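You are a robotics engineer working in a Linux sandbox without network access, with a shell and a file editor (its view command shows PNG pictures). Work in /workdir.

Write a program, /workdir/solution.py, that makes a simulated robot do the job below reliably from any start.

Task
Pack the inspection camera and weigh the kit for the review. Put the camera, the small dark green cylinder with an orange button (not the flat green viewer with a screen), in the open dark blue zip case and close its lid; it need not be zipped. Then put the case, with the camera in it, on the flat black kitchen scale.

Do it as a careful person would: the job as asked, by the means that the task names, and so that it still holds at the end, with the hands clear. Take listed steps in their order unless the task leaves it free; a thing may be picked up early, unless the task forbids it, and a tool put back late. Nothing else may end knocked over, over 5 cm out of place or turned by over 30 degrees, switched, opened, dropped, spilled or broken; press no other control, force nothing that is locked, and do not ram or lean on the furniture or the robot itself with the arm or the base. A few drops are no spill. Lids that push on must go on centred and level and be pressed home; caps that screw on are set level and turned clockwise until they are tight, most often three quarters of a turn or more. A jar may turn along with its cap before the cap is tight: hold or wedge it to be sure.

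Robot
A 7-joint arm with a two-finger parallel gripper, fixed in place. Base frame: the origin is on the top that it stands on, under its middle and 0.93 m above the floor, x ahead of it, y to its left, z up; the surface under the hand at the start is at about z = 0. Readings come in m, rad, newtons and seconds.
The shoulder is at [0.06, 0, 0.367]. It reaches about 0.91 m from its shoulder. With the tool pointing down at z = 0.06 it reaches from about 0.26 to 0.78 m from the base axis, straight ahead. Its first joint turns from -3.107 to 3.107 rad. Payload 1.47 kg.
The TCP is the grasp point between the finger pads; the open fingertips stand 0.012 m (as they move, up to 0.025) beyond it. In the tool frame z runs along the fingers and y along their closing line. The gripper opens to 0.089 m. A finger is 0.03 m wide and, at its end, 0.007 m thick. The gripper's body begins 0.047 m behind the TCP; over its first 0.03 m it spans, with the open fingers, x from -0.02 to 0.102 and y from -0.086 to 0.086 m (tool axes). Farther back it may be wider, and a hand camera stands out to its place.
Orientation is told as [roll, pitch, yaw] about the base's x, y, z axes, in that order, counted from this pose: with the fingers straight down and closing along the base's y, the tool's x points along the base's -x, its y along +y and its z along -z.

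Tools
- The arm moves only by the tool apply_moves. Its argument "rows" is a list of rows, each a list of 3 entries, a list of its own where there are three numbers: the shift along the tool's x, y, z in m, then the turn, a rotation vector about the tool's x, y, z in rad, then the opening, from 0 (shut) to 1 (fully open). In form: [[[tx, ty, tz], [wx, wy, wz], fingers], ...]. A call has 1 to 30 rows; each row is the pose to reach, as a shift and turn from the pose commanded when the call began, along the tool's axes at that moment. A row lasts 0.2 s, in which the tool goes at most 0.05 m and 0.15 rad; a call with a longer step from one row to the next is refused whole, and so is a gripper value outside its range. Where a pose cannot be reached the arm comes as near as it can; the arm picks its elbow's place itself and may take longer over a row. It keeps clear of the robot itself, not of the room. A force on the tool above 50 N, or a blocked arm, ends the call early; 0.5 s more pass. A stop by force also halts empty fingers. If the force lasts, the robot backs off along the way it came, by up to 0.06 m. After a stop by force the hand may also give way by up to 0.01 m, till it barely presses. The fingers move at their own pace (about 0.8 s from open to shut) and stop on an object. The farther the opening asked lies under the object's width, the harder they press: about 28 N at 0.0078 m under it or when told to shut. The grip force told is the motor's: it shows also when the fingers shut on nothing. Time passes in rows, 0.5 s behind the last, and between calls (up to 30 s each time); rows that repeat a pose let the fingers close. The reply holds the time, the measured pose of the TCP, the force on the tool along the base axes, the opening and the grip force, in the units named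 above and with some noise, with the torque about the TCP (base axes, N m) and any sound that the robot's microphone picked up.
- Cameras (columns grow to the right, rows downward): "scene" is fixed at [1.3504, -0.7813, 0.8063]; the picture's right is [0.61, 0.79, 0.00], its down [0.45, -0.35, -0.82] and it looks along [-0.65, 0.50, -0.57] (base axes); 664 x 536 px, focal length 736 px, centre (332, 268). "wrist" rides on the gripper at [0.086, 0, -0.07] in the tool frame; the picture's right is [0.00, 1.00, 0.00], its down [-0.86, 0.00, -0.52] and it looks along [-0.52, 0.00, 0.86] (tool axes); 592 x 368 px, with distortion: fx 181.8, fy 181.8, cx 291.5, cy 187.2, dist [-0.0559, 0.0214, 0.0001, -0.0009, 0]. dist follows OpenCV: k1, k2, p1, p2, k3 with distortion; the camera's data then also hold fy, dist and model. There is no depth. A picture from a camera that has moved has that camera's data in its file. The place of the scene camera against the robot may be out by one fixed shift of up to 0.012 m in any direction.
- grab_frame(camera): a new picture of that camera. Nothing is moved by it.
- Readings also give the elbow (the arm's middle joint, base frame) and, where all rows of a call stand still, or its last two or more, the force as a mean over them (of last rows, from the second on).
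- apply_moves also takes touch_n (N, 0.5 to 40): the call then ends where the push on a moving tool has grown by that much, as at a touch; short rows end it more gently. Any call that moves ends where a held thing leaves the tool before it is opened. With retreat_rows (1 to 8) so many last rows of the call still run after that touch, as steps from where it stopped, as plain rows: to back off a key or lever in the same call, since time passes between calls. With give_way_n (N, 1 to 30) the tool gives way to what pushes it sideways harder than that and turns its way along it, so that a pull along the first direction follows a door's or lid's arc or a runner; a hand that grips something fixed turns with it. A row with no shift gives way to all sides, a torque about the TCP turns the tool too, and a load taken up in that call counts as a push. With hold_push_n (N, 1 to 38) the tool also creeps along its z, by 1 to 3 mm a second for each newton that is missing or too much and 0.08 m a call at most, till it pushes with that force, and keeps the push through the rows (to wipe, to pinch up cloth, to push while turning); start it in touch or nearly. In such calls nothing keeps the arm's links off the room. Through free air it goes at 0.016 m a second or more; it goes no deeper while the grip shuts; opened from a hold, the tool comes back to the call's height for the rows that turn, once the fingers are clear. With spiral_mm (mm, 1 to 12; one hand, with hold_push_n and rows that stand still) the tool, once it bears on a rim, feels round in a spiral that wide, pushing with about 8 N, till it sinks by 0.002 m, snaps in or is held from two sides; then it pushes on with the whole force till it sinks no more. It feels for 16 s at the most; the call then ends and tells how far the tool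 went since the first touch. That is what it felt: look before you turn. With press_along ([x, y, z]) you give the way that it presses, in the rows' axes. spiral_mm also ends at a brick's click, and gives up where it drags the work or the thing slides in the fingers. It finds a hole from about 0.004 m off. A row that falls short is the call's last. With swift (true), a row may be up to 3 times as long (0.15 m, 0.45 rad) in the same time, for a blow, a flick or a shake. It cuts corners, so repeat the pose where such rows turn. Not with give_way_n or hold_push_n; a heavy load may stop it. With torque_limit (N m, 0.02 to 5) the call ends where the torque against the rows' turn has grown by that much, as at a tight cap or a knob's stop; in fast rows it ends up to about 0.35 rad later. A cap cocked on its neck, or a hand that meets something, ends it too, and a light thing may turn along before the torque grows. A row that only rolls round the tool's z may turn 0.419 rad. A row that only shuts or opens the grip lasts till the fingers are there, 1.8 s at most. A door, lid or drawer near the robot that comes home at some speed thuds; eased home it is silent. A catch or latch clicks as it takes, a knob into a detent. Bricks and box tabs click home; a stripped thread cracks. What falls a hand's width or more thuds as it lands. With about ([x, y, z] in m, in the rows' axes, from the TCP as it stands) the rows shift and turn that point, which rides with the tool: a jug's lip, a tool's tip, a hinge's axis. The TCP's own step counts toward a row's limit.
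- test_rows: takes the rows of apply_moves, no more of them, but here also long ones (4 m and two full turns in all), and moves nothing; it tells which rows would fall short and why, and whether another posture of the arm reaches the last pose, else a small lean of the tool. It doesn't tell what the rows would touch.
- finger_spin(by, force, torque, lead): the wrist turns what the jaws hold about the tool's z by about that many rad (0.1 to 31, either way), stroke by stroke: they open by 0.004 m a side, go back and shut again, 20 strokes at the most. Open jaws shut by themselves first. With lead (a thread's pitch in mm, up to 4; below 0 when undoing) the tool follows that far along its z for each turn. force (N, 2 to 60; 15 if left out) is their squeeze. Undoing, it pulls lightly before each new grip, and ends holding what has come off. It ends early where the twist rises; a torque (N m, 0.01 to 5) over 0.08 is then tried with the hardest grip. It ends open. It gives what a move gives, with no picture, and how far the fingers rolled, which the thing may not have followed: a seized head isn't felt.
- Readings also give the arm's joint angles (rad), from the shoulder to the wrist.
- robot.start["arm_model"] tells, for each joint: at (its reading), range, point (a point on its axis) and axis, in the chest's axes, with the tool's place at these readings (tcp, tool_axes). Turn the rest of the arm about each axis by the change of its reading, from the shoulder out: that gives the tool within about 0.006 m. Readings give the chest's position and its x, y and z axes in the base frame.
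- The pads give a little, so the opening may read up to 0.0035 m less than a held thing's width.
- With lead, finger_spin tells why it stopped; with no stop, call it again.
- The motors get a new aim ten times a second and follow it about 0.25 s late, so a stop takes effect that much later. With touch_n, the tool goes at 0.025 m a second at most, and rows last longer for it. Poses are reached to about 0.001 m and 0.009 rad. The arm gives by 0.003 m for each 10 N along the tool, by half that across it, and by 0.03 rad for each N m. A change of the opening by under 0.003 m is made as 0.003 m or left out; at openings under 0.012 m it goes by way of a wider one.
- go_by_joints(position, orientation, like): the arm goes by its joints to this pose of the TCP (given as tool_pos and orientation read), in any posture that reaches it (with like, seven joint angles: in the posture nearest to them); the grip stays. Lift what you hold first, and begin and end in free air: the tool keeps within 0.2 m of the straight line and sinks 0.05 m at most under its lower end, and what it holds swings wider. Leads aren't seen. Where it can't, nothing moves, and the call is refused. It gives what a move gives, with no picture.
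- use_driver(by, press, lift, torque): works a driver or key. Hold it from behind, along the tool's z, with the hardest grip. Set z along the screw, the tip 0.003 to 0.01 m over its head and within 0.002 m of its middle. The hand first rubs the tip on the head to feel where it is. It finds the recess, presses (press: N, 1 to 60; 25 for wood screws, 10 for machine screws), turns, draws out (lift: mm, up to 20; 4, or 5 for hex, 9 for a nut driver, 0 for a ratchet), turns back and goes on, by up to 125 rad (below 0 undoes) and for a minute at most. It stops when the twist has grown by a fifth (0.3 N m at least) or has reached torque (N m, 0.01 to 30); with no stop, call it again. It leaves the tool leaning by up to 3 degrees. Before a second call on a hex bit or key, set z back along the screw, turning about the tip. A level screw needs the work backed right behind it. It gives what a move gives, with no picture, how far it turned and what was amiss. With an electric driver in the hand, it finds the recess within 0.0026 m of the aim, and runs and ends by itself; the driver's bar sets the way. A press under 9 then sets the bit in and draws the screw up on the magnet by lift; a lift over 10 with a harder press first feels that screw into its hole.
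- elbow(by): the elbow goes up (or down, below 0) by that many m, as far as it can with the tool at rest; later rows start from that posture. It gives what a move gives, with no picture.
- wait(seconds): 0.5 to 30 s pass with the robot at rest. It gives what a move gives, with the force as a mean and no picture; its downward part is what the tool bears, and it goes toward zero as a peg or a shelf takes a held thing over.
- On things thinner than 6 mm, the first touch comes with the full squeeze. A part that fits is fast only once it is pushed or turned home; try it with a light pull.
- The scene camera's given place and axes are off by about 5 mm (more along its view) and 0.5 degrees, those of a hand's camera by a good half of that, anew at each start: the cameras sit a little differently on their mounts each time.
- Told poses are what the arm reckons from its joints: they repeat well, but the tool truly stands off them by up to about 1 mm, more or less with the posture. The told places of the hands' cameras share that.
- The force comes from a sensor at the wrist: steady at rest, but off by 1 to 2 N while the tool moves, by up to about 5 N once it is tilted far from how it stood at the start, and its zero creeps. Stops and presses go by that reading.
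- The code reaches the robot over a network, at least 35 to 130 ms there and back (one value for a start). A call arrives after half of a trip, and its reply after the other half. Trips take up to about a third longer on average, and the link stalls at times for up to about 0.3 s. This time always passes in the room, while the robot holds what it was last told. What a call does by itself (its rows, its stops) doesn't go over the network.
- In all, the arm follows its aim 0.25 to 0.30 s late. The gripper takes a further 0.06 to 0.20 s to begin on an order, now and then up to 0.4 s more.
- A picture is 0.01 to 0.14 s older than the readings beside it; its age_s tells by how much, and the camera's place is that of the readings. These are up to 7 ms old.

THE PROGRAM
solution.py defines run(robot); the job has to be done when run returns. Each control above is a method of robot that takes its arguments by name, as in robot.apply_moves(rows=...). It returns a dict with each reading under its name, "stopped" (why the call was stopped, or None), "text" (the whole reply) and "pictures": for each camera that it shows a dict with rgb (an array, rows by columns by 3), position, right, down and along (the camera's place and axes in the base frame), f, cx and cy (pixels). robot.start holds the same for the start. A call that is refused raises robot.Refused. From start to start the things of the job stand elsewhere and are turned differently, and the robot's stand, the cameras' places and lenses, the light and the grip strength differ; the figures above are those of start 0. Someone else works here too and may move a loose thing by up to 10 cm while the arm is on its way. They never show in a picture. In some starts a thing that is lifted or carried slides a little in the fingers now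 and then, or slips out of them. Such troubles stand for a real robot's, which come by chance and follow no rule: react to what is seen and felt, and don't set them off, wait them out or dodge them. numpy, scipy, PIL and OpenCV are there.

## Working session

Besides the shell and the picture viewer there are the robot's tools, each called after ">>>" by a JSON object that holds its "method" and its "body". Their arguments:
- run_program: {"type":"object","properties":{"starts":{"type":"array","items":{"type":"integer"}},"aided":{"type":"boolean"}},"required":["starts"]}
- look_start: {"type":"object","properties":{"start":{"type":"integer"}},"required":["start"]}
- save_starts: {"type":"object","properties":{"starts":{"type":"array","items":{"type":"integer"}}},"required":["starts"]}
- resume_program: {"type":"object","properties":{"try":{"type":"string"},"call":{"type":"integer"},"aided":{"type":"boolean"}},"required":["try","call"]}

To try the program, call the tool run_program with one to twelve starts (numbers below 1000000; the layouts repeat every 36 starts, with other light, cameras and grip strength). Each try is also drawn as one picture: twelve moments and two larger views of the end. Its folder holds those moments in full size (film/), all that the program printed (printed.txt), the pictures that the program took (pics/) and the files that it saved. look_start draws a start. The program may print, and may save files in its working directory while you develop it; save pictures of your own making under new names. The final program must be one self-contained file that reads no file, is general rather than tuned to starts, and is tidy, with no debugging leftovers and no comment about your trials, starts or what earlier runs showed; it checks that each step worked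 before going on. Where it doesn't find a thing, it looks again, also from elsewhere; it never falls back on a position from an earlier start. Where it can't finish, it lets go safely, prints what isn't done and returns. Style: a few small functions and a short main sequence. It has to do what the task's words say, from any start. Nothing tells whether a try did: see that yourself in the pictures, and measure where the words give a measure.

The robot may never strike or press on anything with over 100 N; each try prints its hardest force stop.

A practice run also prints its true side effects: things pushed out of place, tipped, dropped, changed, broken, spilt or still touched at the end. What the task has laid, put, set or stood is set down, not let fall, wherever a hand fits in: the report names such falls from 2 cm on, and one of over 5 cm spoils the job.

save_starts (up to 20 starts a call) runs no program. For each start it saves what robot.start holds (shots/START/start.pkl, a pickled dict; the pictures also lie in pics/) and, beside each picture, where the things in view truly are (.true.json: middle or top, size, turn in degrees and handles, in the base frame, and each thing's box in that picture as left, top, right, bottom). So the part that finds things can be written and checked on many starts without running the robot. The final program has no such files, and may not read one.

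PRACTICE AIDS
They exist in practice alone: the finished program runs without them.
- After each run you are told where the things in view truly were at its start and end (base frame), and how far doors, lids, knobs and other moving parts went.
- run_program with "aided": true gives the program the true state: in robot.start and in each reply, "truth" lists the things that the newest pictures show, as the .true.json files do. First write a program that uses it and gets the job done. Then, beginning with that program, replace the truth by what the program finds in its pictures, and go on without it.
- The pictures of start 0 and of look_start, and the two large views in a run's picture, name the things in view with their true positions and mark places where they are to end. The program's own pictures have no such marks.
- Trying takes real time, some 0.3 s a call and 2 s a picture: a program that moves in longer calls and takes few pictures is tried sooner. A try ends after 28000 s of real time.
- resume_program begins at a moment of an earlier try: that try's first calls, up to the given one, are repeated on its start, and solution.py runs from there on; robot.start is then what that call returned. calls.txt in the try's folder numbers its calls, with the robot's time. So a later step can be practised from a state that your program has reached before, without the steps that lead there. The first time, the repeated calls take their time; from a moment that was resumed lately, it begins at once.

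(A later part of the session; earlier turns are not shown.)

View /workdir/dev/a.png

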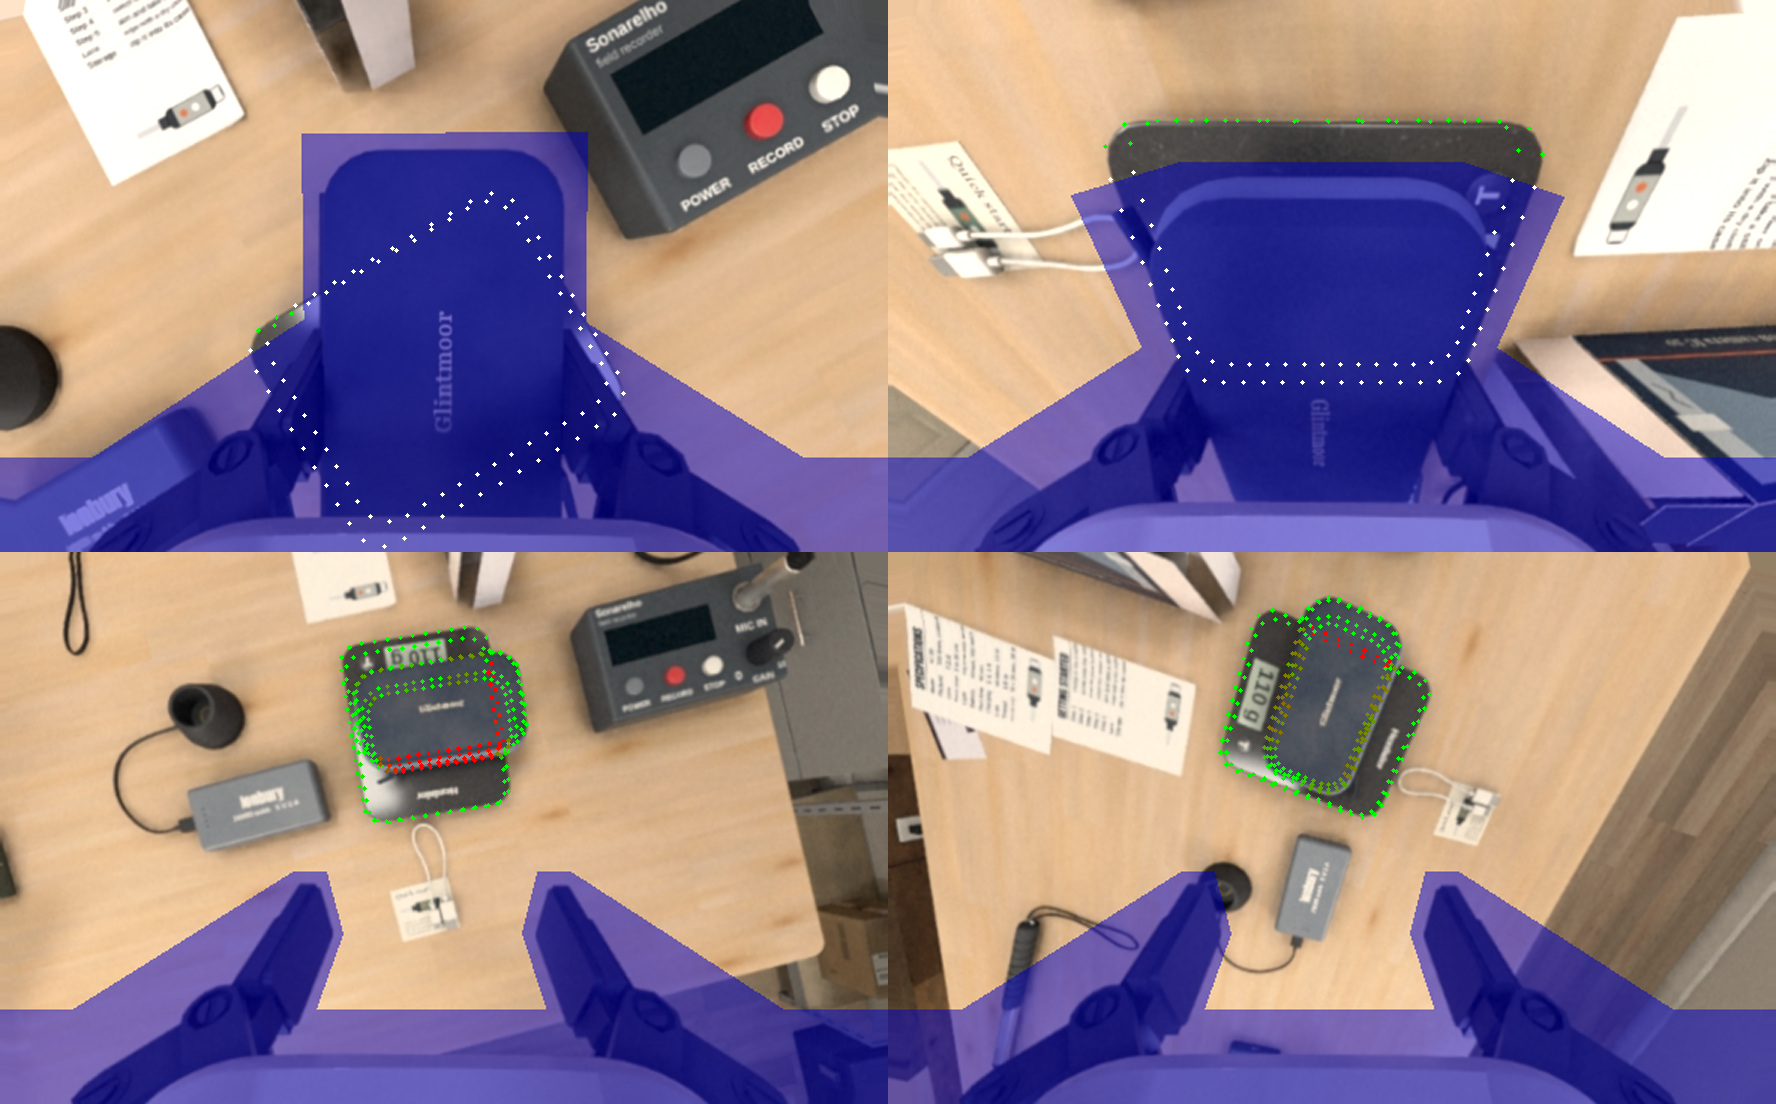

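```bash
cd /workdir; sed -n 1,420p dev/core.py
```

```text
"""Packs the inspection camera in its zip case, closes the lid and puts the case on the kitchen scale.

Things are found with the hand camera, by fitting their outlines and colours to its pictures.
Lengths are in metres, angles in radians, poses are 4 x 4 matrices in the base frame.
"""
import copy
import itertools
from collections import namedtuple

import cv2
import numpy as np
from scipy.spatial.transform import Rotation

DEG = np.pi / 180
X, Y, Z = np.eye(3)
FULL_OPEN = 0.0888
CAMERA_RADIUS = 0.013
CASE_HALF = np.array([0.0415, 0.074])  # the case's x runs from its hinge to its front
CASE_CORNER = 0.024
CASE_TOP = 0.04
SHELL = 0.019  # depth of the tray and of the lid
TRAY_FLOOR = 0.005
HINGE = np.array([-0.0426, 0.0, 0.02])
SCALE_HALF = np.array([0.075, 0.09])
SCALE_TOP = 0.018
SCALE_BUTTON = (0.049, -0.068, SCALE_TOP)
SCALE_DISPLAY = (0.0, -0.065, SCALE_TOP)
WOOD = np.array([0.85, 0.67, 0.49], np.float32)
FIRST_LOOKS = [(0.4, 0.1), (0.62, -0.38), (0.72, 0.0)]
MORE_LOOKS = [(0.4, -0.5), (0.4, -0.2), (0.65, -0.2), (0.58, 0.22), (0.35, 0.35)]


class Trouble(Exception):
    """A step did not work out."""


# Geometry

def shift(x=0.0, y=0.0, z=0.0):
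    pose = np.eye(4)
    pose[:3, 3] = x, y, z
    return pose


def turn(axis, angle):
    pose = np.eye(4)
    pose[:3, :3] = cv2.Rodrigues(np.asarray(axis, float) * angle)[0]
    return pose


def aim(yaw, pitch=0.0, roll=0.0):
    """The fingers pointing down, then leant; a positive pitch swings them toward the hand camera's side."""
    return turn(Z, yaw) @ turn(X, roll) @ turn(Y, pitch + np.pi)


def apply(pose, points):
    return np.asarray(points) @ pose[:3, :3].T + pose[:3, 3]


def apply_each(frames, points):
    return np.reshape(points, (-1, 3)) @ frames[:, :3, :3].transpose(0, 2, 1) + frames[:, None, :3, 3]


def frames_of(places, z):
    """Level frames at height z for rows of (x, y, yaw, ...)."""
    frames = np.tile(shift(z=z), (len(places), 1, 1))
    frames[:, :3, :3] = Rotation.from_rotvec(np.outer(places[:, 2], Z)).as_matrix()
    frames[:, :2, 3] = places[:, :2]
    return frames


def rotvec(pose):
    return Rotation.from_matrix(pose[:3, :3]).as_rotvec()


def difference(start, end):
    """The shift and the rotation vector that lead from one pose to another."""
    return end[:3, 3] - start[:3, 3], rotvec(end @ np.linalg.inv(start))


def apart(start, end):
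    """The distance between two poses, a radian counting as 0.1 m."""
    way, spin = difference(start, end)
    return np.linalg.norm(np.r_[way, 0.1 * spin])


def in_steps(start, poses, length, angle):
    path = []
    for pose in poses:
        way, spin = difference(start, pose)
        count = int(max(np.linalg.norm(way) / length, np.linalg.norm(spin) / angle)) + 1
        for part in np.arange(1, count + 1) / count:
            path.append(shift(*(start[:3, 3] + part * way)) @ turn(spin, part) @ shift(*-start[:3, 3]) @ start)
        start = pose
    return path


def raised(pose, height):
    return shift(z=max(0, height - pose[2, 3])) @ pose


def drawn_in(pose, height):
    """The pose moved into the free air over the middle of the table."""
    pose = raised(pose, height)
    pose[:2, 3] *= min(1, 0.62 / np.hypot(*pose[:2, 3]))
    return pose


def patch(half_x, half_y, x=0.0, y=0.0, z=0.0, count=5):
    span = np.linspace(-1, 1, count)
    return np.array([(x + u * half_x, y + v * half_y, z) for u in span for v in span])


def lid_frame(angle):
    return shift(*HINGE) @ turn(Y, -angle) @ shift(-HINGE[0])


def outside_case(points):
    """How far points, given in the frame of the tray or the lid, lie outside its rounded outline."""
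    beyond = np.maximum(np.abs(points[..., :2]) - CASE_HALF + CASE_CORNER, 0)
    return np.hypot(beyond[..., 0], beyond[..., 1]) - CASE_CORNER


# The hand and the arm

def tip_length(opening):
    return np.interp(opening, [0, 0.027, 0.044, 0.067, 0.089], [0.0244, 0.025, 0.0237, 0.0195, 0.012])


def hand_balls(pose, opening):
    """Balls (centres, radii) that stand for the hand; the first five are its camera, body and wrist."""
    tip, half = tip_length(opening), opening / 2
    balls = [(0.093, 0, -0.082, 0.022), (-0.04, 0, -0.12, 0.028), (0, 0, -0.13, 0.048),
             (0, 0, -0.19, 0.045), (0, 0, -0.25, 0.05)]
    for side in (-1, 1):
        balls += [(x, side * (half + 0.0035), tip - back, 0.0035)
                  for x in (-0.0115, 0.0115) for back in (0.0035, 0.012, 0.02, 0.028)]
        balls += [(0, side * (half + 0.01), tip - 0.045, 0.016), (0, side * (half + 0.027), tip - 0.08, 0.016),
                  (0, side * 0.028, -0.08, 0.025)]
    balls = np.array(balls)
    return apply(pose, balls[:, :3]), balls[:, 3]


def gap_to_lid(lid, pose, opening):
    centres, radii = hand_balls(np.linalg.inv(lid) @ pose, opening)
    side, face = outside_case(centres), np.abs(centres[:, 2] - SHELL / 2) - SHELL / 2
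    return np.min(np.hypot(np.maximum(side, 0), np.maximum(face, 0)) + np.minimum(np.maximum(side, face), 0) - radii)


def overhang(poses, opening):
    """How far the hand reaches into the air high over the table's far side, where the microphone hangs."""
    centres, radii = (np.concatenate(part) for part in zip(*(hand_balls(pose, opening) for pose in poses)))
    return max(0.0, np.max(np.minimum(np.hypot(*centres[:, :2].T) - 0.77, centres[:, 2] - 0.19) + radii))


class Arm:
    def __init__(self, robot):
        self.robot, self.now, self.grip = robot, robot.start, 1.0
        self.held = None  # corners of the thing in the fingers, in the tool frame
        self.trail = []  # the way that it has come
        model, chest = robot.start["arm_model"], np.array(robot.start["chest position"])
        self.at, self.limits = np.array(model["at"]), np.array(model["range"])
        self.points, self.axes = np.array(model["point"]) + chest, np.array(model["axis"])
        self.home = shift(*(model["tcp"] + chest))
        self.home[:3, :3] = np.array(model["tool_axes"]).T

    @property
    def pose(self):
        pose = shift(*self.now["tool_pos"])
        pose[:3, :3] = Rotation.from_euler("xyz", self.now["orientation"]).as_matrix()
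        return pose @ aim(0)

    def forward(self, joints):
        """The tool's pose and the Jacobian."""
        chain, points, axes = np.eye(4), [], []
        for point, axis, angle in zip(self.points, self.axes, joints - self.at):
            points.append(apply(chain, point))
            axes.append(chain[:3, :3] @ axis)
            chain = chain @ shift(*point) @ turn(axis, angle) @ shift(*-point)
        pose = chain @ self.home
        return pose, np.hstack([np.cross(axes, pose[:3, 3] - points), axes]).T

    def inverse(self, pose, seed=None):
        """Joint angles with the elbow up and well inside their limits, or None."""
        if seed is None:
            bearing = np.arctan2(pose[1, 3], pose[0, 3] - self.points[0, 0])
            spin = (bearing - np.arctan2(pose[1, 1], pose[0, 1]) + 2.5 * np.pi) % (2 * np.pi) - np.pi
            seed = [bearing, 0.6, 0, 1.7, 0, 0.9, spin]
        joints = np.array(seed, float)
        for _ in range(30):
            reached, jacobian = self.forward(joints)
            error = np.concatenate(difference(reached, pose))
            if np.linalg.norm(error) < 1e-3:
                free = np.all((joints > self.limits[:, 0] + 0.15) & (joints < self.limits[:, 1] - 0.15))
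                return joints if free and joints[3] > 0.7 else None
            jacobian[:, 2] *= 0.2
            step = jacobian.T @ np.linalg.solve(jacobian @ jacobian.T + 1e-4 * np.eye(6), error)
            step[2] *= 0.2
            joints += step * min(1, 0.5 / np.abs(step).max())
        return None

    def reaches(self, poses):
        joints = None
        for pose in [poses[0]] + in_steps(poses[0], poses[1:], 0.2, 0.7):
            joints = self.inverse(pose, joints)
            if joints is None:
                return False
        return True

    def cheapest(self, options):
        """Of options (cost, poses, ...), the cheapest that the arm can go to and follow, without its cost."""
        for _, poses, *rest in sorted(options, key=lambda option: option[0]):
            if self.reaches([drawn_in(poses[0], 0.2), *poses]):
                return poses, *rest
        raise Trouble("the place is out of reach")

    def move(self, *poses, step=0.04, touch=None):
        """Goes straight from pose to pose. Tells whether a touch of `touch` newtons ended the move."""
        path = in_steps(self.pose, poses, step, 0.11)
        stops = {"touch_n": touch} if touch else {}
        for first in range(0, len(path), 30):
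            steps = np.linalg.inv(self.pose) @ np.array(path[first:first + 30])
            self.now = self.robot.apply_moves(rows=[[s[:3, 3].tolist(), rotvec(s).tolist(), self.grip] for s in steps], **stops)
            stopped = self.now["stopped"] or ""
            if self.held is not None and ("left the tool" in stopped or self.now["opening"] < self.width - 0.012):
                self.held = None
                raise Trouble("the thing slipped out of the fingers")
            if stopped and touch:
                return True
            if stopped:
                raise Trouble("the arm was stopped")
        if apart(self.pose, poses[-1]) > 0.01:
            raise Trouble("the arm fell short")
        if self.held is not None:
            self.trail += poses
        return False

    def jaws(self, opening):
        self.grip = float(np.clip(opening / FULL_OPEN, 0, 1))
        self.now = self.robot.apply_moves(rows=[[[0, 0, 0], [0, 0, 0], self.grip]])

    def take(self, frame, half, width):
        """Shuts the fingers on a thing that fills a box about this frame."""
        self.jaws(0)
        self.width = self.now["opening"]
        if abs(self.width - width) > 0.005:
            self.jaws(min(self.width + 0.02, FULL_OPEN))
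            raise Trouble("the fingers did not get hold of the thing")
        self.held = apply(np.linalg.inv(self.pose) @ frame, list(itertools.product(*((-h, h) for h in half))))
        self.trail = [self.pose]

    def lower(self, pose):
        """Lowers the held thing till it bears on something; tells whether that was where the pose says."""
        touched = self.move(shift(z=-0.008) @ pose, step=0.004, touch=3.5)
        return touched and self.pose[2, 3] < pose[2, 3] + 0.016

    def let_go(self):
        self.held = None
        self.jaws(self.now["opening"] + 0.014)
        self.move(self.pose @ shift(z=-0.04), step=0.01)
        self.move(self.pose @ shift(z=-0.03))

    def put_back(self):
        origin, *way = self.trail
        if way:
            self.move(*way[::-1], step=0.025)
        self.lower(origin)
        self.let_go()

    def travel(self, pose):
        """Goes to a pose over the things on the table; a held thing is kept level and low."""
        here = self.pose
        if apart(here, pose) < 0.03:
            return self.move(pose)
        height = 0.2 if self.held is None else 0.135
        start, end = drawn_in(here, height), drawn_in(pose, height)
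        joints = self.inverse(end)
        if joints is None:
            raise Trouble("the place is out of reach")
        self.move(raised(here, 0.135), start)
        if self.held is None:
            angles = Rotation.from_matrix((end @ aim(0))[:3, :3]).as_euler("xyz")
            self.now = self.robot.go_by_joints(position=end[:3, 3].tolist(), orientation=angles.tolist(), like=joints.tolist())
        else:
            middle = self.forward((joints + self.now["joint angles"]) / 2)[0]
            middle[:3, 3] = (start[:3, 3] + end[:3, 3]) / 2
            self.move(middle, end)
        return self.move(raised(pose, 0.135), pose)


# Pictures

def ramp(value, low, high):
    return np.clip((value - low) / (high - low), 0, 1)


class View:
    """A picture of the hand camera, undistorted, white-balanced on the wood and turned into colour cues."""

    def __init__(self, picture, pose, opening, held, mount=(0, 0, 0)):
        self.pose = pose
        self.eye = picture["position"] + pose[:3, :3] @ mount
        lens = np.array([[picture["f"], 0, picture["cx"]], [0, picture["fy"], picture["cy"]], [0, 0, 1]])
        self.projection = lens @ np.array([picture["right"], picture["down"], picture["along"]])
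        rgb = cv2.GaussianBlur(picture["rgb"].astype(np.float32) / 255, (0, 0), 0.6)
        maps = cv2.initUndistortRectifyMap(lens, np.array(picture["dist"], float), None, lens, rgb.shape[1::-1], cv2.CV_32FC1)
        rgb = cv2.remap(rgb, *maps, cv2.INTER_LINEAR, borderMode=cv2.BORDER_REPLICATE)
        colours = rgb[:300].reshape(-1, 3)
        warmth = colours[:, 0] - colours[:, 2]
        self.rgb = rgb * WOOD / np.median(colours[warmth >= 0.6 * np.percentile(warmth, 95)], axis=0)
        r, g, b = self.rgb.transpose(2, 0, 1)
        green = g - np.maximum(r, b)
        cues = {
            "warm": (r - 0.88 * b) / 0.08,
            "not green": -green / 0.035,
            "green": ramp(green, 0, 0.02),
            "navy": ramp(b - np.maximum(r, g), -0.02, 0) * ramp(r, 0.42, 0.3),
            "black": ramp(np.abs(r - b) - 0.2 * r, 0.04, 0.01) * ramp(r, 0.9, 0.7),
            "display": ramp(green, -0.03, 0) * ramp(g, 0.3, 0.45),
            "white line": ramp(cv2.morphologyEx(b, cv2.MORPH_TOPHAT, np.ones((7, 7))), 0.08, 0.2),
        }
        hand = self.hand_mask(opening, held)
        self.cues = {name: np.where(hand, np.float32("nan"), cue) for name, cue in cues.items()}

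    def hand_mask(self, opening, held):
        half, tip = opening / 2, tip_length(opening)
        finger = [(x, half + y, tip + z) for x in (-0.018, 0.018)
                  for y, z in ((-0.003, 0.001), (0.01, 0.001), (-0.003, -0.06), (0.045, -0.06))]
        mask = np.zeros(self.rgb.shape[:2], np.uint8)
        mask[305:] = 1
        for part in [finger, np.multiply(finger, (1, -1, 1))] + ([] if held is None else [held]):
            corners = np.clip(self.pixels(apply(self.pose, part)), -5000, 5000)
            cv2.fillConvexPoly(mask, cv2.convexHull(corners.astype(np.int32)), 1)
        return mask > 0

    def pixels(self, points):
        rays = (points - self.eye) @ self.projection.T
        return (rays[..., :2] / np.maximum(rays[..., 2:], 1e-3)).astype(np.float32)

    def sample(self, cue, frames, points):
        """The cue at the points of each frame; NaN where they are out of sight."""
        values = cv2.remap(self.cues[cue], self.pixels(apply_each(frames, points)), None, cv2.INTER_LINEAR, borderValue=np.nan)
        return values.reshape(len(frames), *points.shape[:-1])

    def edge(self, cue, frames, rings, blur):
        """The contrast across a body's outline, point by point, between `blur` inside and outside of it."""
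        outer, inner = (self.sample(cue, frames, rings(grow)).max(axis=1) for grow in (blur, -blur))
        return np.tanh((outer - inner) * min(1, blur / 0.004))

    def in_line(self, halves, frames, rings):
        """Which points of an outline have one half of the case before or behind them."""
        back = np.linalg.inv(halves)
        points, eye = apply_each(back @ frames, rings), apply_each(back, self.eye)
        slope = (points - eye) / (points[..., 2:] - eye[..., 2:] + 1e-9)
        covered = np.any([outside_case(eye + slope * (z - eye[..., 2:])) < 0 for z in (0.003, SHELL)], axis=0)
        return covered.reshape(len(frames), *rings.shape[:-1]).all(axis=1)


def share(views, cue, frames, points):
    """For each frame, the mean of a cue over those of its points that are in sight."""
    values = np.hstack([view.sample(cue, frames, points) for view in views])
    return (np.nansum(values, axis=1) + 0.15) / (np.isfinite(values).sum(axis=1) + 0.5)


def climb(score, guess, units, reach):
    """Pattern search from coarse to fine; score(guesses, blur) rates many guesses at once."""
    stencil = np.array(list(itertools.product((0, -1, 1), repeat=len(guess)))) * units
    while reach > 0.0003:
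        for _ in range(10):
            guesses = guess + 0.5 * reach * stencil
            best = np.argmax(score(guesses, max(reach, 0.0015)))
            guess = guesses[best]
            if best == 0:
                break
        reach /= 2
    return guess


def finger_outline(grow):
    corners = np.array([(0.0155, 0.0514, -0.0047), (0.0155, 0.0514, 0.0093), (0.0155, 0.0444, 0.0093),
                        (-0.0145, 0.0444, 0.0093), (-0.0145, 0.0444, -0.0227)])
    corners += 0.6 * grow * np.array([(0, 1, 0), (0.7, 1, 0.7), (0.7, -1, 0.7), (0, -1, 0), (0, -1, 0)])
    line = np.vstack([np.linspace(a, b, 10)[2:-2] for a, b in zip(corners, corners[1:])])
    return np.vstack([line, line * (1, -1, 1)])[None]


def mount_error(views):
    """How far the hand camera sits off its told place (tool axes), from the outline of the open fingers."""
    view = copy.copy(views[0])
    view.cues = {"bright": np.max([other.rgb[..., 0] for other in views], axis=0) / 0.25}

    def score(errors, blur):
        hands = np.array([view.pose @ shift(*-error) for error in errors])
        return np.nansum(view.edge("bright", hands, finger_outline, blur), axis=1)

    grid = 0.002 * np.array(list(itertools.product(range(-4, 5), repeat=3)))
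    return climb(score, grid[np.argmax(score(grid, 0.003))], np.ones(3), 0.003)


# What the things look like: each model gives the contrasts along its outline and how well its colours match

def slab(half, corner, profile, count=48):
    """A rounded box as level rings, one for each (height, inset). Returns rings(grow)."""
    arc = np.linspace(0, 2 * np.pi, 401) + 0.001
    normal = np.stack([np.cos(arc), np.sin(arc)], 1)
    rim = np.sign(normal) * (np.array(half) - corner) + corner * normal
    length = np.r_[0, np.cumsum(np.linalg.norm(np.diff(rim, axis=0), axis=1))]
    at = (np.arange(count) + 0.5) / count * length[-1]
    rim, normal = (np.stack([np.interp(at, length, column) for column in curve.T], 1) for curve in (rim, normal))
    middle = np.mean([height for height, _ in profile])
    rings = np.array([np.c_[rim - inset * normal, np.full(count, height)] for height, inset in profile])
    outward = np.array([np.c_[normal, np.full(count, 0.5 * np.sign(height - middle))] for height, _ in profile])
    return lambda grow: rings + grow * outward


TRAY_RINGS = slab(CASE_HALF, CASE_CORNER, [(0, 0.004), (0.005, 0), (SHELL, 0)])
LID_RINGS = slab(CASE_HALF, CASE_CORNER, [(0, 0), (0.015, 0), (0.02, 0.004)])
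SHUT_RINGS = slab(CASE_HALF + (0.0007, 0), CASE_CORNER, [(0, 0.004), (0.005, 0), (0.035, 0), (CASE_TOP, 0.004)])
SCALE_RINGS = slab(SCALE_HALF, 0.02, [(0.002, 0), (SCALE_TOP, 0)])
SLEEVE_RINGS = slab((0.023, CAMERA_RADIUS), 0.004, [(0.015, 0)], 24)
```

```bash
cd /workdir; sed -n 420,830p dev/core.py
```

```text
SLEEVE_RINGS = slab((0.023, CAMERA_RADIUS), 0.004, [(0.015, 0)], 24)
BODY_RINGS = slab((0.034, CAMERA_RADIUS), 0.006, [(0.015, 0)], 32)


def open_case_model(views, frames, places, blur):
    angles, which = np.unique(places[:, 3], return_inverse=True)
    lids = frames @ np.array([lid_frame(angle) for angle in angles])[which]
    edges = []
    for view, (own, other, rings) in itertools.product(views, ((frames, lids, TRAY_RINGS), (lids, frames, LID_RINGS))):
        inside = view.in_line(other, own, rings(blur)) | (rings(0)[1, :, 0] < -0.036)
        edges.append(np.where(inside, np.nan, view.edge("warm", own, rings, blur)))
    return edges, np.mean([share(views, "navy", half, patch(0.028, 0.055, z=0.01)) for half in (frames, lids)], axis=0)


def shut_case_model(views, frames, places, blur):
    edges = [view.edge("warm", frames @ shift(-0.0007), SHUT_RINGS, blur) for view in views]
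    return edges, share(views, "navy", frames, patch(0.032, 0.06, z=CASE_TOP))


def scale_model(views, frames, places, blur):
    plate = share(views, "black", frames, patch(0.065, 0.06, 0, 0.02, SCALE_TOP, 7))
    display = share(views, "display", frames, patch(0.022, 0.008, *SCALE_DISPLAY))
    return [view.edge("warm", frames, SCALE_RINGS, blur) for view in views], plate * (0.65 + 0.35 * display)


def sleeve_model(views, frames, places, blur):
    """The camera's green middle part, which shows against the dark tray too."""
    green = share(views, "green", frames, patch(0.017, 0.008, z=0.02))
    beyond = [share(views, "green", frames, patch(0.005, 0.005, x, y, 0.015, 3))
              for x, y in ((0.036, 0), (-0.036, 0), (0, 0.025), (0, -0.025))]
    edges = [view.edge("not green", frames, SLEEVE_RINGS, min(blur, 0.005)) for view in views]
    return edges, ramp(green, 0, 0.5) * ramp(np.max(beyond, axis=0), 0.9, 0.2)


def camera_model(views, frames, places, blur):
    edges, colour = sleeve_model(views, frames, places, blur)
    return edges + [view.edge("warm", frames, BODY_RINGS, min(blur, 0.005)) for view in views], colour


Kind = namedtuple("Kind", "name model cue grid turn symmetric")
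CAMERA = Kind("camera", camera_model, "green", 0.005, 40, True)
SLEEVE = Kind("camera", sleeve_model, "green", 0.005, 40, True)
OPEN_CASE = Kind("case", open_case_model, "navy", 0.01, 15, False)
SHUT_CASE = Kind("case", shut_case_model, "navy", 0.01, 15, True)
SCALE = Kind("scale", scale_model, "black", 0.012, 12, False)


class Fit:
    """A thing's place (x, y, yaw and, for the open case, the lid's angle) on a surface at height z."""

    def __init__(self, views, kind, guess, z, reach, lid_free=True):
        units = np.array([1, 1, kind.turn, kind.turn * lid_free])[:len(guess)]
        self.kind, self.z, self.views = kind, z, views
        self.place = climb(lambda places, blur: rate(views, kind, places, z, blur)[0], guess, units, reach)
        self.contrast, self.colour, self.seen = (r[0] for r in rate(views, kind, self.place[None], z, 0.004))
        self.score = self.contrast * self.colour

    @property
    def frame(self):
        return frames_of(self.place[None], self.z)[0]

    @property
    def sure(self):
        return self.contrast > 0.68 and self.colour > 0.55 and self.seen > 0.4


def rate(views, kind, places, z, blur):
    """For each place: the outline's mean contrast, the match in colour and how many outlines are in sight."""
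    edges, colour = kind.model(views, frames_of(places, z), places, blur)
    edges = np.hstack(edges)
    seen = np.isfinite(edges).sum(axis=1)
    return (np.nansum(edges, axis=1) + 0.3 * 6) / (seen + 6), colour, seen * len(views) / edges.shape[1]


def search(views, kind, near=(0, 0), radius=0.88, z=0.0, lids=((),)):
    """The best sure fit of a kind of thing within a circle, or None."""
    def in_batches(rating, rows):
        return np.concatenate([rating(part) for part in np.array_split(rows, len(rows) // 2000 + 1)])

    span = np.arange(-radius, radius, kind.grid)
    spots = np.stack(np.meshgrid(span + near[0], span + near[1], 0), axis=-1).reshape(-1, 3)
    spots = spots[(np.hypot(*(spots[:, :2] - near[:2]).T) < radius) & (spots[:, 0] > 0.1)]
    spots = spots[in_batches(lambda part: share(views, kind.cue, frames_of(part, z), patch(0.01, 0.01, z=0.02, count=4)), spots) > 0.35]
    if not len(spots):
        return None
    yaws = np.arange(0, 180 if kind.symmetric else 360, 12) * DEG
    places = np.array([(x, y, yaw, *lid) for x, y, _ in spots for yaw in yaws for lid in lids])
    scores = in_batches(lambda part: np.prod(rate(views, kind, part, z, kind.grid)[:2], axis=0), places)
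    fits = []
    for _ in range(8):
        guess = places[np.argmax(scores)]
        off = places - guess
        scores[(np.hypot(off[:, 0], off[:, 1]) < 0.025) & (np.cos(off[:, 2]) > 0.85)] = -1
        fits.append(Fit(views, kind, guess, z, kind.grid, lid_free=len(views) > 1))
    return best_of(fit for fit in fits if fit.sure)


def best_of(fits):
    return max(filter(None, fits), key=lambda fit: fit.score, default=None)


# Plans: each weighs ways of holding the hand and takes the best that the arm can reach

def plan_look(arm, spot):
    """A pose that shows a spot from above and from another side than the present one."""
    here, options = arm.pose, []
    for yaw, pitch in itertools.product(range(0, 360, 30), (0, 15, 30)):
        pose = shift(*spot[:2], 0.02) @ aim(yaw * DEG, pitch * DEG) @ shift(-0.04, 0, -0.22)
        baseline = np.linalg.norm((apply(pose, (0.086, 0, -0.07)) - apply(here, (0.086, 0, -0.07)))[:2])
        cost = 3 * apart(here, pose) + pitch / 60 + 200 * overhang([pose], FULL_OPEN) + 30 * max(0, 0.1 - baseline)
        options.append((cost, [pose]))
    return arm.cheapest(options)[0][0]


def plan_pick(arm, camera, pitch):
    options = []
    for yaw, lean in itertools.product((0, 180), (0, 10, 20)):
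        pose = camera.frame @ shift(z=CAMERA_RADIUS) @ aim(yaw * DEG, lean * DEG) @ shift(z=-0.018)
        poses = [pose @ shift(z=-0.08), pose]
        options.append((abs(lean - pitch) + pose[:2, 2] @ pose[:2, 3] + 200 * overhang(poses, 0.05), poses, lean))
    return arm.cheapest(options)


def plan_drop(arm, case, pitch=None):
    """Lays the camera along the tray, clear of the lid; it stays level if the pitch is that of the pick."""
    options, lid = [], case.frame @ lid_frame(case.place[3])
    for yaw, lean, roll, along in itertools.product((90, -90), (0, 10, 20), (0, -10, 10), (0, -0.012, 0.012)):
        pose = (case.frame @ shift(0.003, along, TRAY_FLOOR + CAMERA_RADIUS)
                @ aim(yaw * DEG, lean * DEG, roll * DEG) @ shift(z=-0.018))
        poses = [pose @ shift(z=-0.08), pose]
        gap = min(gap_to_lid(lid, p, 0.04) for p in poses)
        cost = (lean / 10 if pitch is None else abs(lean - pitch) / 2) + abs(roll) / 4 + abs(along) * 100
        options.append((cost + 200 * overhang(poses, 0.04) + 500 * max(0, 0.008 - gap), poses, lean))
    return arm.cheapest(options)


def on_lid(case, angle, lean, along, opening):
    """The pose in which the hindmost fingertip just touches the outside of the lid at this angle."""
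    lid, pose = case @ lid_frame(angle), case @ lean
    tip = np.array([0, -np.sign(lean[0, 1]) * opening / 2, tip_length(opening)])
    spot = [np.interp(angle / DEG, [0, 60, 115], [0.008, 0.018, 0.026]), along, SHELL]
    pose[:3, 3] = apply(lid, spot) - pose[:3, :3] @ tip
    for _ in range(8):
        pose[:3, 3] += lid[:3, 2] * max(0, -gap_to_lid(lid, pose, opening))
    return pose


def plan_push(arm, case):
    """Comes down behind the lid and follows its arc until it is shut."""
    options, frame = [], case.frame
    near = -np.sign(frame[:2, 1] @ frame[:2, 3])
    for opening, forward, sideways, spin, along in itertools.product(
            (0, FULL_OPEN), (0, 6, 12), (0, 15, 30, 45), (90, 270), (0, 0.03)):
        lean = turn(Y, forward * DEG) @ turn(X, -near * sideways * DEG) @ aim(spin * DEG)
        arc = [on_lid(frame, angle, lean, near * along, opening) for angle in np.linspace(case.place[3], 0, 9)]
        behind = shift(*(0.012 * (frame @ lid_frame(case.place[3]))[:3, 2])) @ arc[0]
        poses = [shift(z=0.045) @ behind, behind, *arc]
        centres, radii = hand_balls(arc[-1], opening)
        low = min(centres[:5, 2] - radii[:5])
        cost = forward / 3 + sideways / 15 + along * 60 + opening * 5 + (overhang(poses, opening) / 0.015) ** 2
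        options.append((cost + 30 * max(0, 0.1 - low) + 300 * max(0, 0.05 - low), poses, opening))
    return arm.cheapest(options)


def spots_on_scale(scale):
    """Good frames for the case, with costs: near the middle, off the button, the display and any lead."""
    places = np.array(list(itertools.product(np.arange(-2, 3) * 0.01, np.arange(-1, 4) * 0.007, np.arange(0, 360, 15) * DEG)))
    local = frames_of(places, SCALE_TOP)
    back = np.linalg.inv(local)
    button = outside_case(apply_each(back, SCALE_BUTTON))[:, 0]
    display = np.mean(outside_case(apply_each(back, patch(0.026, 0.012, *SCALE_DISPLAY))) < 0, axis=1)
    footprint = patch(0.054, 0.078, count=40)
    footprint = footprint[(outside_case(footprint) < 0.005) | (np.abs(footprint[:, 1]) < 0.018)]
    lead = share(scale.views, "white line", scale.frame @ local, footprint)
    costs = (places[:, 0] ** 2 + places[:, 1] ** 2) / 0.02 ** 2 + 4 * display + 300 * lead + 2000 * np.maximum(0, 0.024 - button)
    return [(costs[k], scale.frame @ local[k]) for k in np.argsort(costs)[:80]]


def carry_way(start, goal):
    """Frames for the case from just above one place to just above another, bowed toward the robot."""
    way, spin = difference(start, goal)
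    frames = []
    for part in np.linspace(0, 1, 7):
        point = (start[:3, 3] + part * way) * (1 - 0.05 * np.sin(np.pi * part))
        frames.append(shift(*point[:2], 0.05) @ turn(Z, part * spin[2]) @ shift(*-start[:3, 3]) @ start)
    return frames


def plan_carry(arm, case, scale):
    """A grip across the shut case, together with a spot on the scale that can be reached with it."""
    options, spots = [], spots_on_scale(scale)
    for yaw, pitch, along in itertools.product((90, -90), (0, 10, 20, 30), (0, -0.015, 0.015)):
        grip = shift(0, along, 0.004 + 0.015 * np.sin(pitch * DEG)) @ aim(yaw * DEG, pitch * DEG) @ shift(z=-0.016)
        poses = [case.frame @ grip @ shift(z=-0.06), case.frame @ grip]
        if not arm.reaches(poses):
            continue
        cost = pitch / 10 + abs(along) * 150 + 200 * overhang(poses, FULL_OPEN)
        for extra, goal in spots:
            spin = abs(difference(case.frame, goal)[1][2])
            way = [frame @ grip for frame in carry_way(case.frame, goal) + [goal]]
            options.append((cost + extra + 0.5 * spin, poses + way, np.linalg.inv(scale.frame) @ goal))
    return arm.cheapest(options)


# The job

class Job:
    def __init__(self, robot):
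        self.robot, self.arm, self.mount = robot, Arm(robot), None
        self.fits = {}  # the newest fit of each thing, by its name
        self.spots = dict(zip(("camera", "scale", "case"), FIRST_LOOKS))  # where to look for them first
        self.packed = self.pushed = self.shut = self.weighed = False

    def snap(self):
        picture = self.robot.grab_frame(camera="wrist")["pictures"]["wrist"]
        return picture, self.arm.pose, self.arm.now["opening"], self.arm.held

    def look(self):
        return [View(*self.snap(), self.mount)]

    def look_at(self, spots):
        self.arm.jaws(FULL_OPEN)
        shots = []
        for spot in spots:
            self.arm.travel(plan_look(self.arm, spot))
            shots.append(self.snap())
        if self.mount is None:
            self.mount = mount_error([View(*shot) for shot in shots])
        return [View(*shot, self.mount) for shot in shots]

    def note(self, fit):
        """Keeps a fit; a thing that looks the same from both ends keeps the heading that it had."""
        old = self.fits.get(fit.kind.name)
        if old and fit.kind.symmetric:
            fit.place[2] += np.pi * np.round((old.place[2] - fit.place[2]) / np.pi)
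        self.fits[fit.kind.name], self.spots[fit.kind.name] = fit, fit.place[:2]
        return fit

    def find_case(self, views, *circle):
        lids = [(angle * DEG,) for angle in ((115, 70, 160) if self.pushed else (115,))]
        opened = search(views, OPEN_CASE, *circle, lids=lids)
        if not self.pushed or (opened and opened.place[3] > 15 * DEG and opened.contrast > 0.85):
            return opened
        return best_of(search(views, SHUT_CASE, *circle, z=z) for z in (0, SCALE_TOP)) or opened

    def in_tray(self, views, case):
        """Whether the camera lies down in the open tray, clear of its rim."""
        fit = search(views, SLEEVE, case.place, 0.07, case.z + TRAY_FLOOR)
        return bool(fit) and outside_case(apply(np.linalg.inv(case.frame) @ fit.frame, [0.02 * X, -0.02 * X])).max() < -0.008

    def on_scale(self, case, scale):
        offset = (np.linalg.inv(scale.frame) @ case.frame)[:2, 3]
        return case.z > 0 and np.all(np.abs(offset) < 0.045)

    def survey(self):
        """Finds the things anew, further afield if need be, and sees how far the job has got."""
        spots = [self.spots[name] for name in ("camera", "scale", "case", "case")][self.packed:]
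        views = []
        for more in (spots, MORE_LOOKS):
            views += self.look_at(more)
            scale, case = search(views, SCALE), self.find_case(views)
            if not (scale and case):
                continue
            scale, case = self.note(scale), self.note(case)
            self.shut = case.kind is SHUT_CASE
            self.weighed = self.shut and self.on_scale(case, scale)
            self.packed = self.packed if self.shut else self.in_tray(views, case)
            camera = None if self.packed else search(views, CAMERA)
            if self.packed or (camera and self.note(camera)):
                return
        raise Trouble("the camera, the case or the scale is not to be seen")

    def still_there(self, name):
        """Checks a thing's place from where the hand is. If it is not there, searches round about."""
        old, views = self.fits[name], self.look()
        fit = Fit(views, old.kind, old.place, old.z, 0.008, lid_free=False)
        if fit.contrast > 0.62 and fit.seen > 0.12 and apart(old.frame, fit.frame) < 0.015:
            if fit.sure:
                self.note(fit)
            return True
        fit = search(views, old.kind, old.place, 0.14, old.z, [tuple(old.place[3:])])
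        if not fit:
            raise Trouble(f"the {name} is no longer where it was")
        self.note(fit)
        return False

    def approach(self, name, plan):
        """Goes to the first pose of a plan, until the thing is seen to have stayed put. Returns the plan."""
        for _ in range(3):
            before = self.fits[name].frame
            poses, *rest = plan()
            self.arm.travel(poses[0])
            if self.still_there(name):
                return [self.fits[name].frame @ np.linalg.inv(before) @ pose for pose in poses], *rest
        raise Trouble(f"the {name} keeps moving")

    def pick_camera(self):
        arm = self.arm
        _, pitch = plan_drop(arm, self.fits["case"])
        arm.jaws(0.048)
        (hover, grasp), pitch = self.approach("camera", lambda: plan_pick(arm, self.fits["camera"], pitch))
        arm.move(hover, grasp @ shift(z=-0.04))
        if arm.move(grasp, step=0.005, touch=4) and apart(arm.pose, grasp) > 0.005:
            raise Trouble("something is in the way of the fingers")
        arm.take(self.fits["camera"].frame @ shift(z=CAMERA_RADIUS), (0.048, 0.015, 0.015), 2 * CAMERA_RADIUS)
        arm.move(hover, step=0.02)
        return pitch

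    def pack(self):
        arm, pitch = self.arm, self.pick_camera()
        (hover, drop), _ = self.approach("case", lambda: plan_drop(arm, self.fits["case"], pitch))
        arm.move(hover)
        if not arm.lower(drop):
            raise Trouble("the camera did not go into the tray")
        arm.let_go()
        self.spots["camera"] = drop[:2, 3]
        self.packed = self.still_there("case") and self.in_tray(self.look(), self.fits["case"])
        if not self.packed:
            raise Trouble("the camera is not to be seen in the tray")

    def close_lid(self):
        arm = self.arm
        poses, opening = self.approach("case", lambda: plan_push(arm, self.fits["case"]))
        arm.jaws(opening)
        self.pushed = True
        blocked = arm.move(*poses[:-1], step=0.006, touch=8)
        home = not blocked and arm.move(poses[-1], shift(z=-0.01) @ poses[-1], step=0.0015, touch=4)
        height = arm.pose[2, 3] - poses[-1][2, 3]
        arm.move(shift(z=0.05) @ arm.pose)
        if not home or height > 0.005:
            raise Trouble("the lid did not come home")

    def check_case(self):
        """Looks at the scale and the shut case from above."""
        views = self.look_at([self.spots["case"], self.spots["scale"]])
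        case, scale = self.find_case(views, self.spots["case"], 0.15), search(views, SCALE, self.spots["scale"], 0.15)
        if not (case and scale and case.kind is SHUT_CASE):
            raise Trouble("the shut case or the scale is not to be seen")
        self.shut, self.weighed = True, self.on_scale(self.note(case), self.note(scale))

    def grip_case(self):
        arm = self.arm
        (hover, grasp, *_), spot = self.approach("case", lambda: plan_carry(arm, self.fits["case"], self.fits["scale"]))
        for side in (0, 0.003, -0.003):
            arm.move(hover @ shift(y=side, z=0.015))
            if not arm.move(grasp @ shift(y=side), step=0.004, touch=4) or arm.pose[2, 3] < grasp[2, 3] + 0.004:
                arm.take(self.fits["case"].frame @ shift(z=CASE_TOP / 2), (0.044, 0.075, 0.021), 2 * CASE_HALF[0])
                return np.linalg.inv(self.fits["case"].frame) @ grasp, spot
        raise Trouble("the fingers do not go round the case")

    def weigh(self):
        arm, (grip, spot) = self.arm, self.grip_case()
        way = carry_way(self.fits["case"].frame, self.fits["scale"].frame @ spot)
        arm.move(way[0] @ grip, step=0.012)
        for frame in way[1:]:
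            self.spots["case"] = frame[:2, 3]
        arm.move(*(frame @ grip for frame in way[1:]), step=0.025)
        if not self.still_there("scale") or not arm.lower(self.fits["scale"].frame @ spot @ grip):
            raise Trouble("the scale is not under the case")
        self.fits["case"].place[2] = np.arctan2(way[-1][1, 0], way[-1][0, 0])
        arm.let_go()

    def work(self):
        self.survey()
        if not self.packed:
            self.pack()
        if not self.shut:
            self.close_lid()
            self.check_case()
        if not self.weighed:
            self.weigh()
            self.check_case()

    def recover(self):
        try:
            if self.arm.held is not None:
                self.arm.put_back()
            else:
                self.arm.move(self.arm.pose @ shift(z=-0.04), step=0.01)
        except (Trouble, self.robot.Refused) as trouble:
            print(f"While backing off: {trouble}.")


def run(robot):
    job = Job(robot)
    for _ in range(7):
        try:
            job.work()
        except (Trouble, robot.Refused) as trouble:
            print(f"Trouble: {trouble}.")
            job.recover()
        if job.weighed:
            print("The camera is in the shut case, and the case is on the scale.")
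            return
    steps = {"the camera is not in the case": job.packed, "the lid is not shut": job.shut, "the case is not on the scale": False}
    print("Not done:", "; ".join(words for words, done in steps.items() if not done))
```

```bash
cd /workdir; cat dev/wrap.py; cat dev/pr.sh; cat dev/data.py; cat dev/t7.py; ls runs; ls dev
```

```text
# ---- development wrapper ----
import pickle, io, contextlib, traceback, time as _time
_LOG=[]; _T={}
class _R:
    def __init__(s, robot): s.r, s.start, s.Refused, s.job = robot, robot.start, robot.Refused, None
    def __getattr__(s, name):
        def call(**k):
            out = getattr(s.r, name)(**k)
            import inspect
            tag = '/'.join(f.function for f in inspect.stack(0)[1:8][::-1] if f.function not in ('run','_run','work','<lambda>','snap','look','call','<listcomp>','_exec','main','<module>'))
            if name == 'grab_frame':
                for x in out.get('truth') or []: _T[x['name']] = x
                a = s.job.arm
                _LOG.append(dict(tag=tag, pic=out['pictures'][k['camera']], cam=k['camera'], truth=out.get('truth'), known=dict(_T), pose=a.pose, opening=a.now['opening'], held=a.held))
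                print(f'  PIC {len(_LOG)-1}', tag, [(x['name'][-6:], x['centre'], x.get('yaw', x.get('now'))) for x in out.get('truth') or [] if x['name'] in ('inspection camera','zip case','zip case lid','kitchen scale')])
            else:
                r = out
                print(f"{r['time']:.1f}", tag, r['tool_pos'], np.round(r['orientation'],2), 'F', r['wrist_force'], 'open', r['opening'], 'q', np.round(r['joint angles'], 1), (r['stopped'] or '').replace('the force on the tool changed by as much as was asked','TOUCH')[:70], [l[:80] for l in r['text'].split('\n') if 'heard' in l] or '')
            return out
        return call
_init, _note, _cheap, _fit, _search = Job.__init__, Job.note, Arm.cheapest, Fit.__init__, search
def _i(s, robot): _init(s, robot); robot.job = s
def _d(f): return f"{f.kind.model.__name__[:-6]} {np.round(f.place[:2],4)} {np.round(f.place[2:]/DEG,1)} z{f.z} c={f.contrast:.2f} col={f.colour:.2f} seen={f.seen:.2f}"
def _n(s, fit): fit = _note(s, fit); print('  NOTE', _d(fit)); return fit
_FITS=[]
def _f(s, *a, **k):
    _fit(s, *a, **k); _FITS.append(s)
    if sys._getframe(1).f_code.co_name != 'search': print('  FIT', _d(s))
def search(views, kind, *a, **k):
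    _FITS.clear(); t=_time.process_time(); r = _search(views, kind, *a, **k)
    rest = [f for f in _FITS if not r or np.hypot(*(f.place-r.place)[:2])>0.03]
    print('  SEARCH', kind.model.__name__, r and _d(r), '| next', rest and _d(max(rest,key=lambda f:f.score)), f'{_time.process_time()-t:.1f}s'); return r
def _c(s, options):
    r = _cheap(s, options); o=[x for x in options if x[1] is r[0]][0]
    print('  PLAN', sys._getframe(1).f_code.co_name, 'cost %.2f best %.2f'%(o[0], min(x[0] for x in options)), 'tilt', round(np.degrees(np.arccos(min(1,-r[0][0][2,2])))), [np.round(x[:2,3],3).tolist()+[round(np.degrees(np.arctan2(x[1,0],x[0,0])))] if np.ndim(x) else x for x in r[1:]]); return r
import sys
Job.__init__, Job.note, Arm.cheapest, Fit.__init__ = _i, _n, _c, _f
_run = run
def run(robot):
    buf = io.StringIO(); R=_R(robot)
    with contextlib.redirect_stdout(buf):
        try: _run(R); print('mount', np.round(R.job.mount*1000,1))
        except Exception: print('CRASH', traceback.format_exc())
    open('full.txt', 'w').write(buf.getvalue()); pickle.dump(_LOG, open('log.pkl','wb'))
    print('\n'.join(l for l in buf.getvalue().split('\n') if l[:1].isupper()))
#!/bin/bash
sed -e "s/ q \[[^]]*\]//; s/[][(),']//g; s/  */ /g; s/_model//; s/stopped in row/STOP/" runs/$1/full.txt | grep -vE "${2:-travel|plan_look}" | cut -c1-${3:-210}
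import sys,pickle,glob; sys.path.insert(0,'/workdir/dev')
from core import *
np.set_printoptions(suppress=True,precision=2,linewidth=200)
def load(run):
    L=[l for l in pickle.load(open(f'/workdir/runs/{run}/log.pkl','rb')) if l['cam']=='wrist']
    S=[l for l in L if l['opening']>0.087][:4]
    m=mount_error([View(l['pic'],l['pose'],l['opening'],None) for l in S])
    for l in L: l['mount']=m; l['run']=run
    return L
def mk(l): return View(l['pic'],l['pose'],l['opening'],l.get('held'),l['mount'])
def tp(l,n):
    x=l['known'][n]; return np.array([*x['centre'][:2],x['yaw']*DEG])
def draw(v,items,S=1.5):
    im=(np.clip(v.rgb[...,::-1],0,1)**0.8*255).astype('u1'); im[np.isnan(v.cues['warm'])]//=2; im[np.isnan(v.cues['warm']),0]+=100
    im=cv2.resize(im,None,fx=S,fy=S,interpolation=cv2.INTER_CUBIC)
    for cue,F,R in items:
        e=v.edge(cue,F[None],R,0.004)[0]
        for ring in (v.pixels(apply(F,R(0)))+.5)*S:
            for p,q in zip(np.clip(ring,-9999,9999),e): cv2.circle(im,tuple(p.astype(int)),2,(255,255,255) if np.isnan(q) else (0,int(255*max(q,0)),int(255*(1-max(q,0)))),-1)
    return im
from data import *
out=[]
for run,k in (('008_start46',-1),('008_start42',21),('008_start42',22),('008_start42',23)):
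    l=load(run)[k]; v=mk(l); it=[('warm',frames_of(tp(l,'kitchen scale')[None],0)[0],SCALE_RINGS)]
    if k>21: it.append(('warm',frames_of(tp(l,'zip case')[None],0.018)[0],SHUT_RINGS))
    out.append(draw(v,it))
cv2.imwrite('a.png',np.vstack([np.hstack(out[:2]),np.hstack(out[2:])]))
003_start0
004_start6
005_start0
005_start17
005_start21
005_start33
006_start0
006_start21
006_start33
007_start10
007_start33
008_start42
008_start46
a.png
aided.py
b.png
base.py
core.py
data.py
fing.py
fing2.py
hand.py
motion.py
pr.sh
sc0.png
sc1.png
sc2.png
sc3.png
sc4.png
sc5.png
sheet.py
summ.py
t1.py
t2.py
t3.py
t4.py
t5.py
t6.py
t7.py
tri.py
vis0.py
vision.py
wr0.png
wr1.png
wr2.png
wr3.png
wrap.py
```

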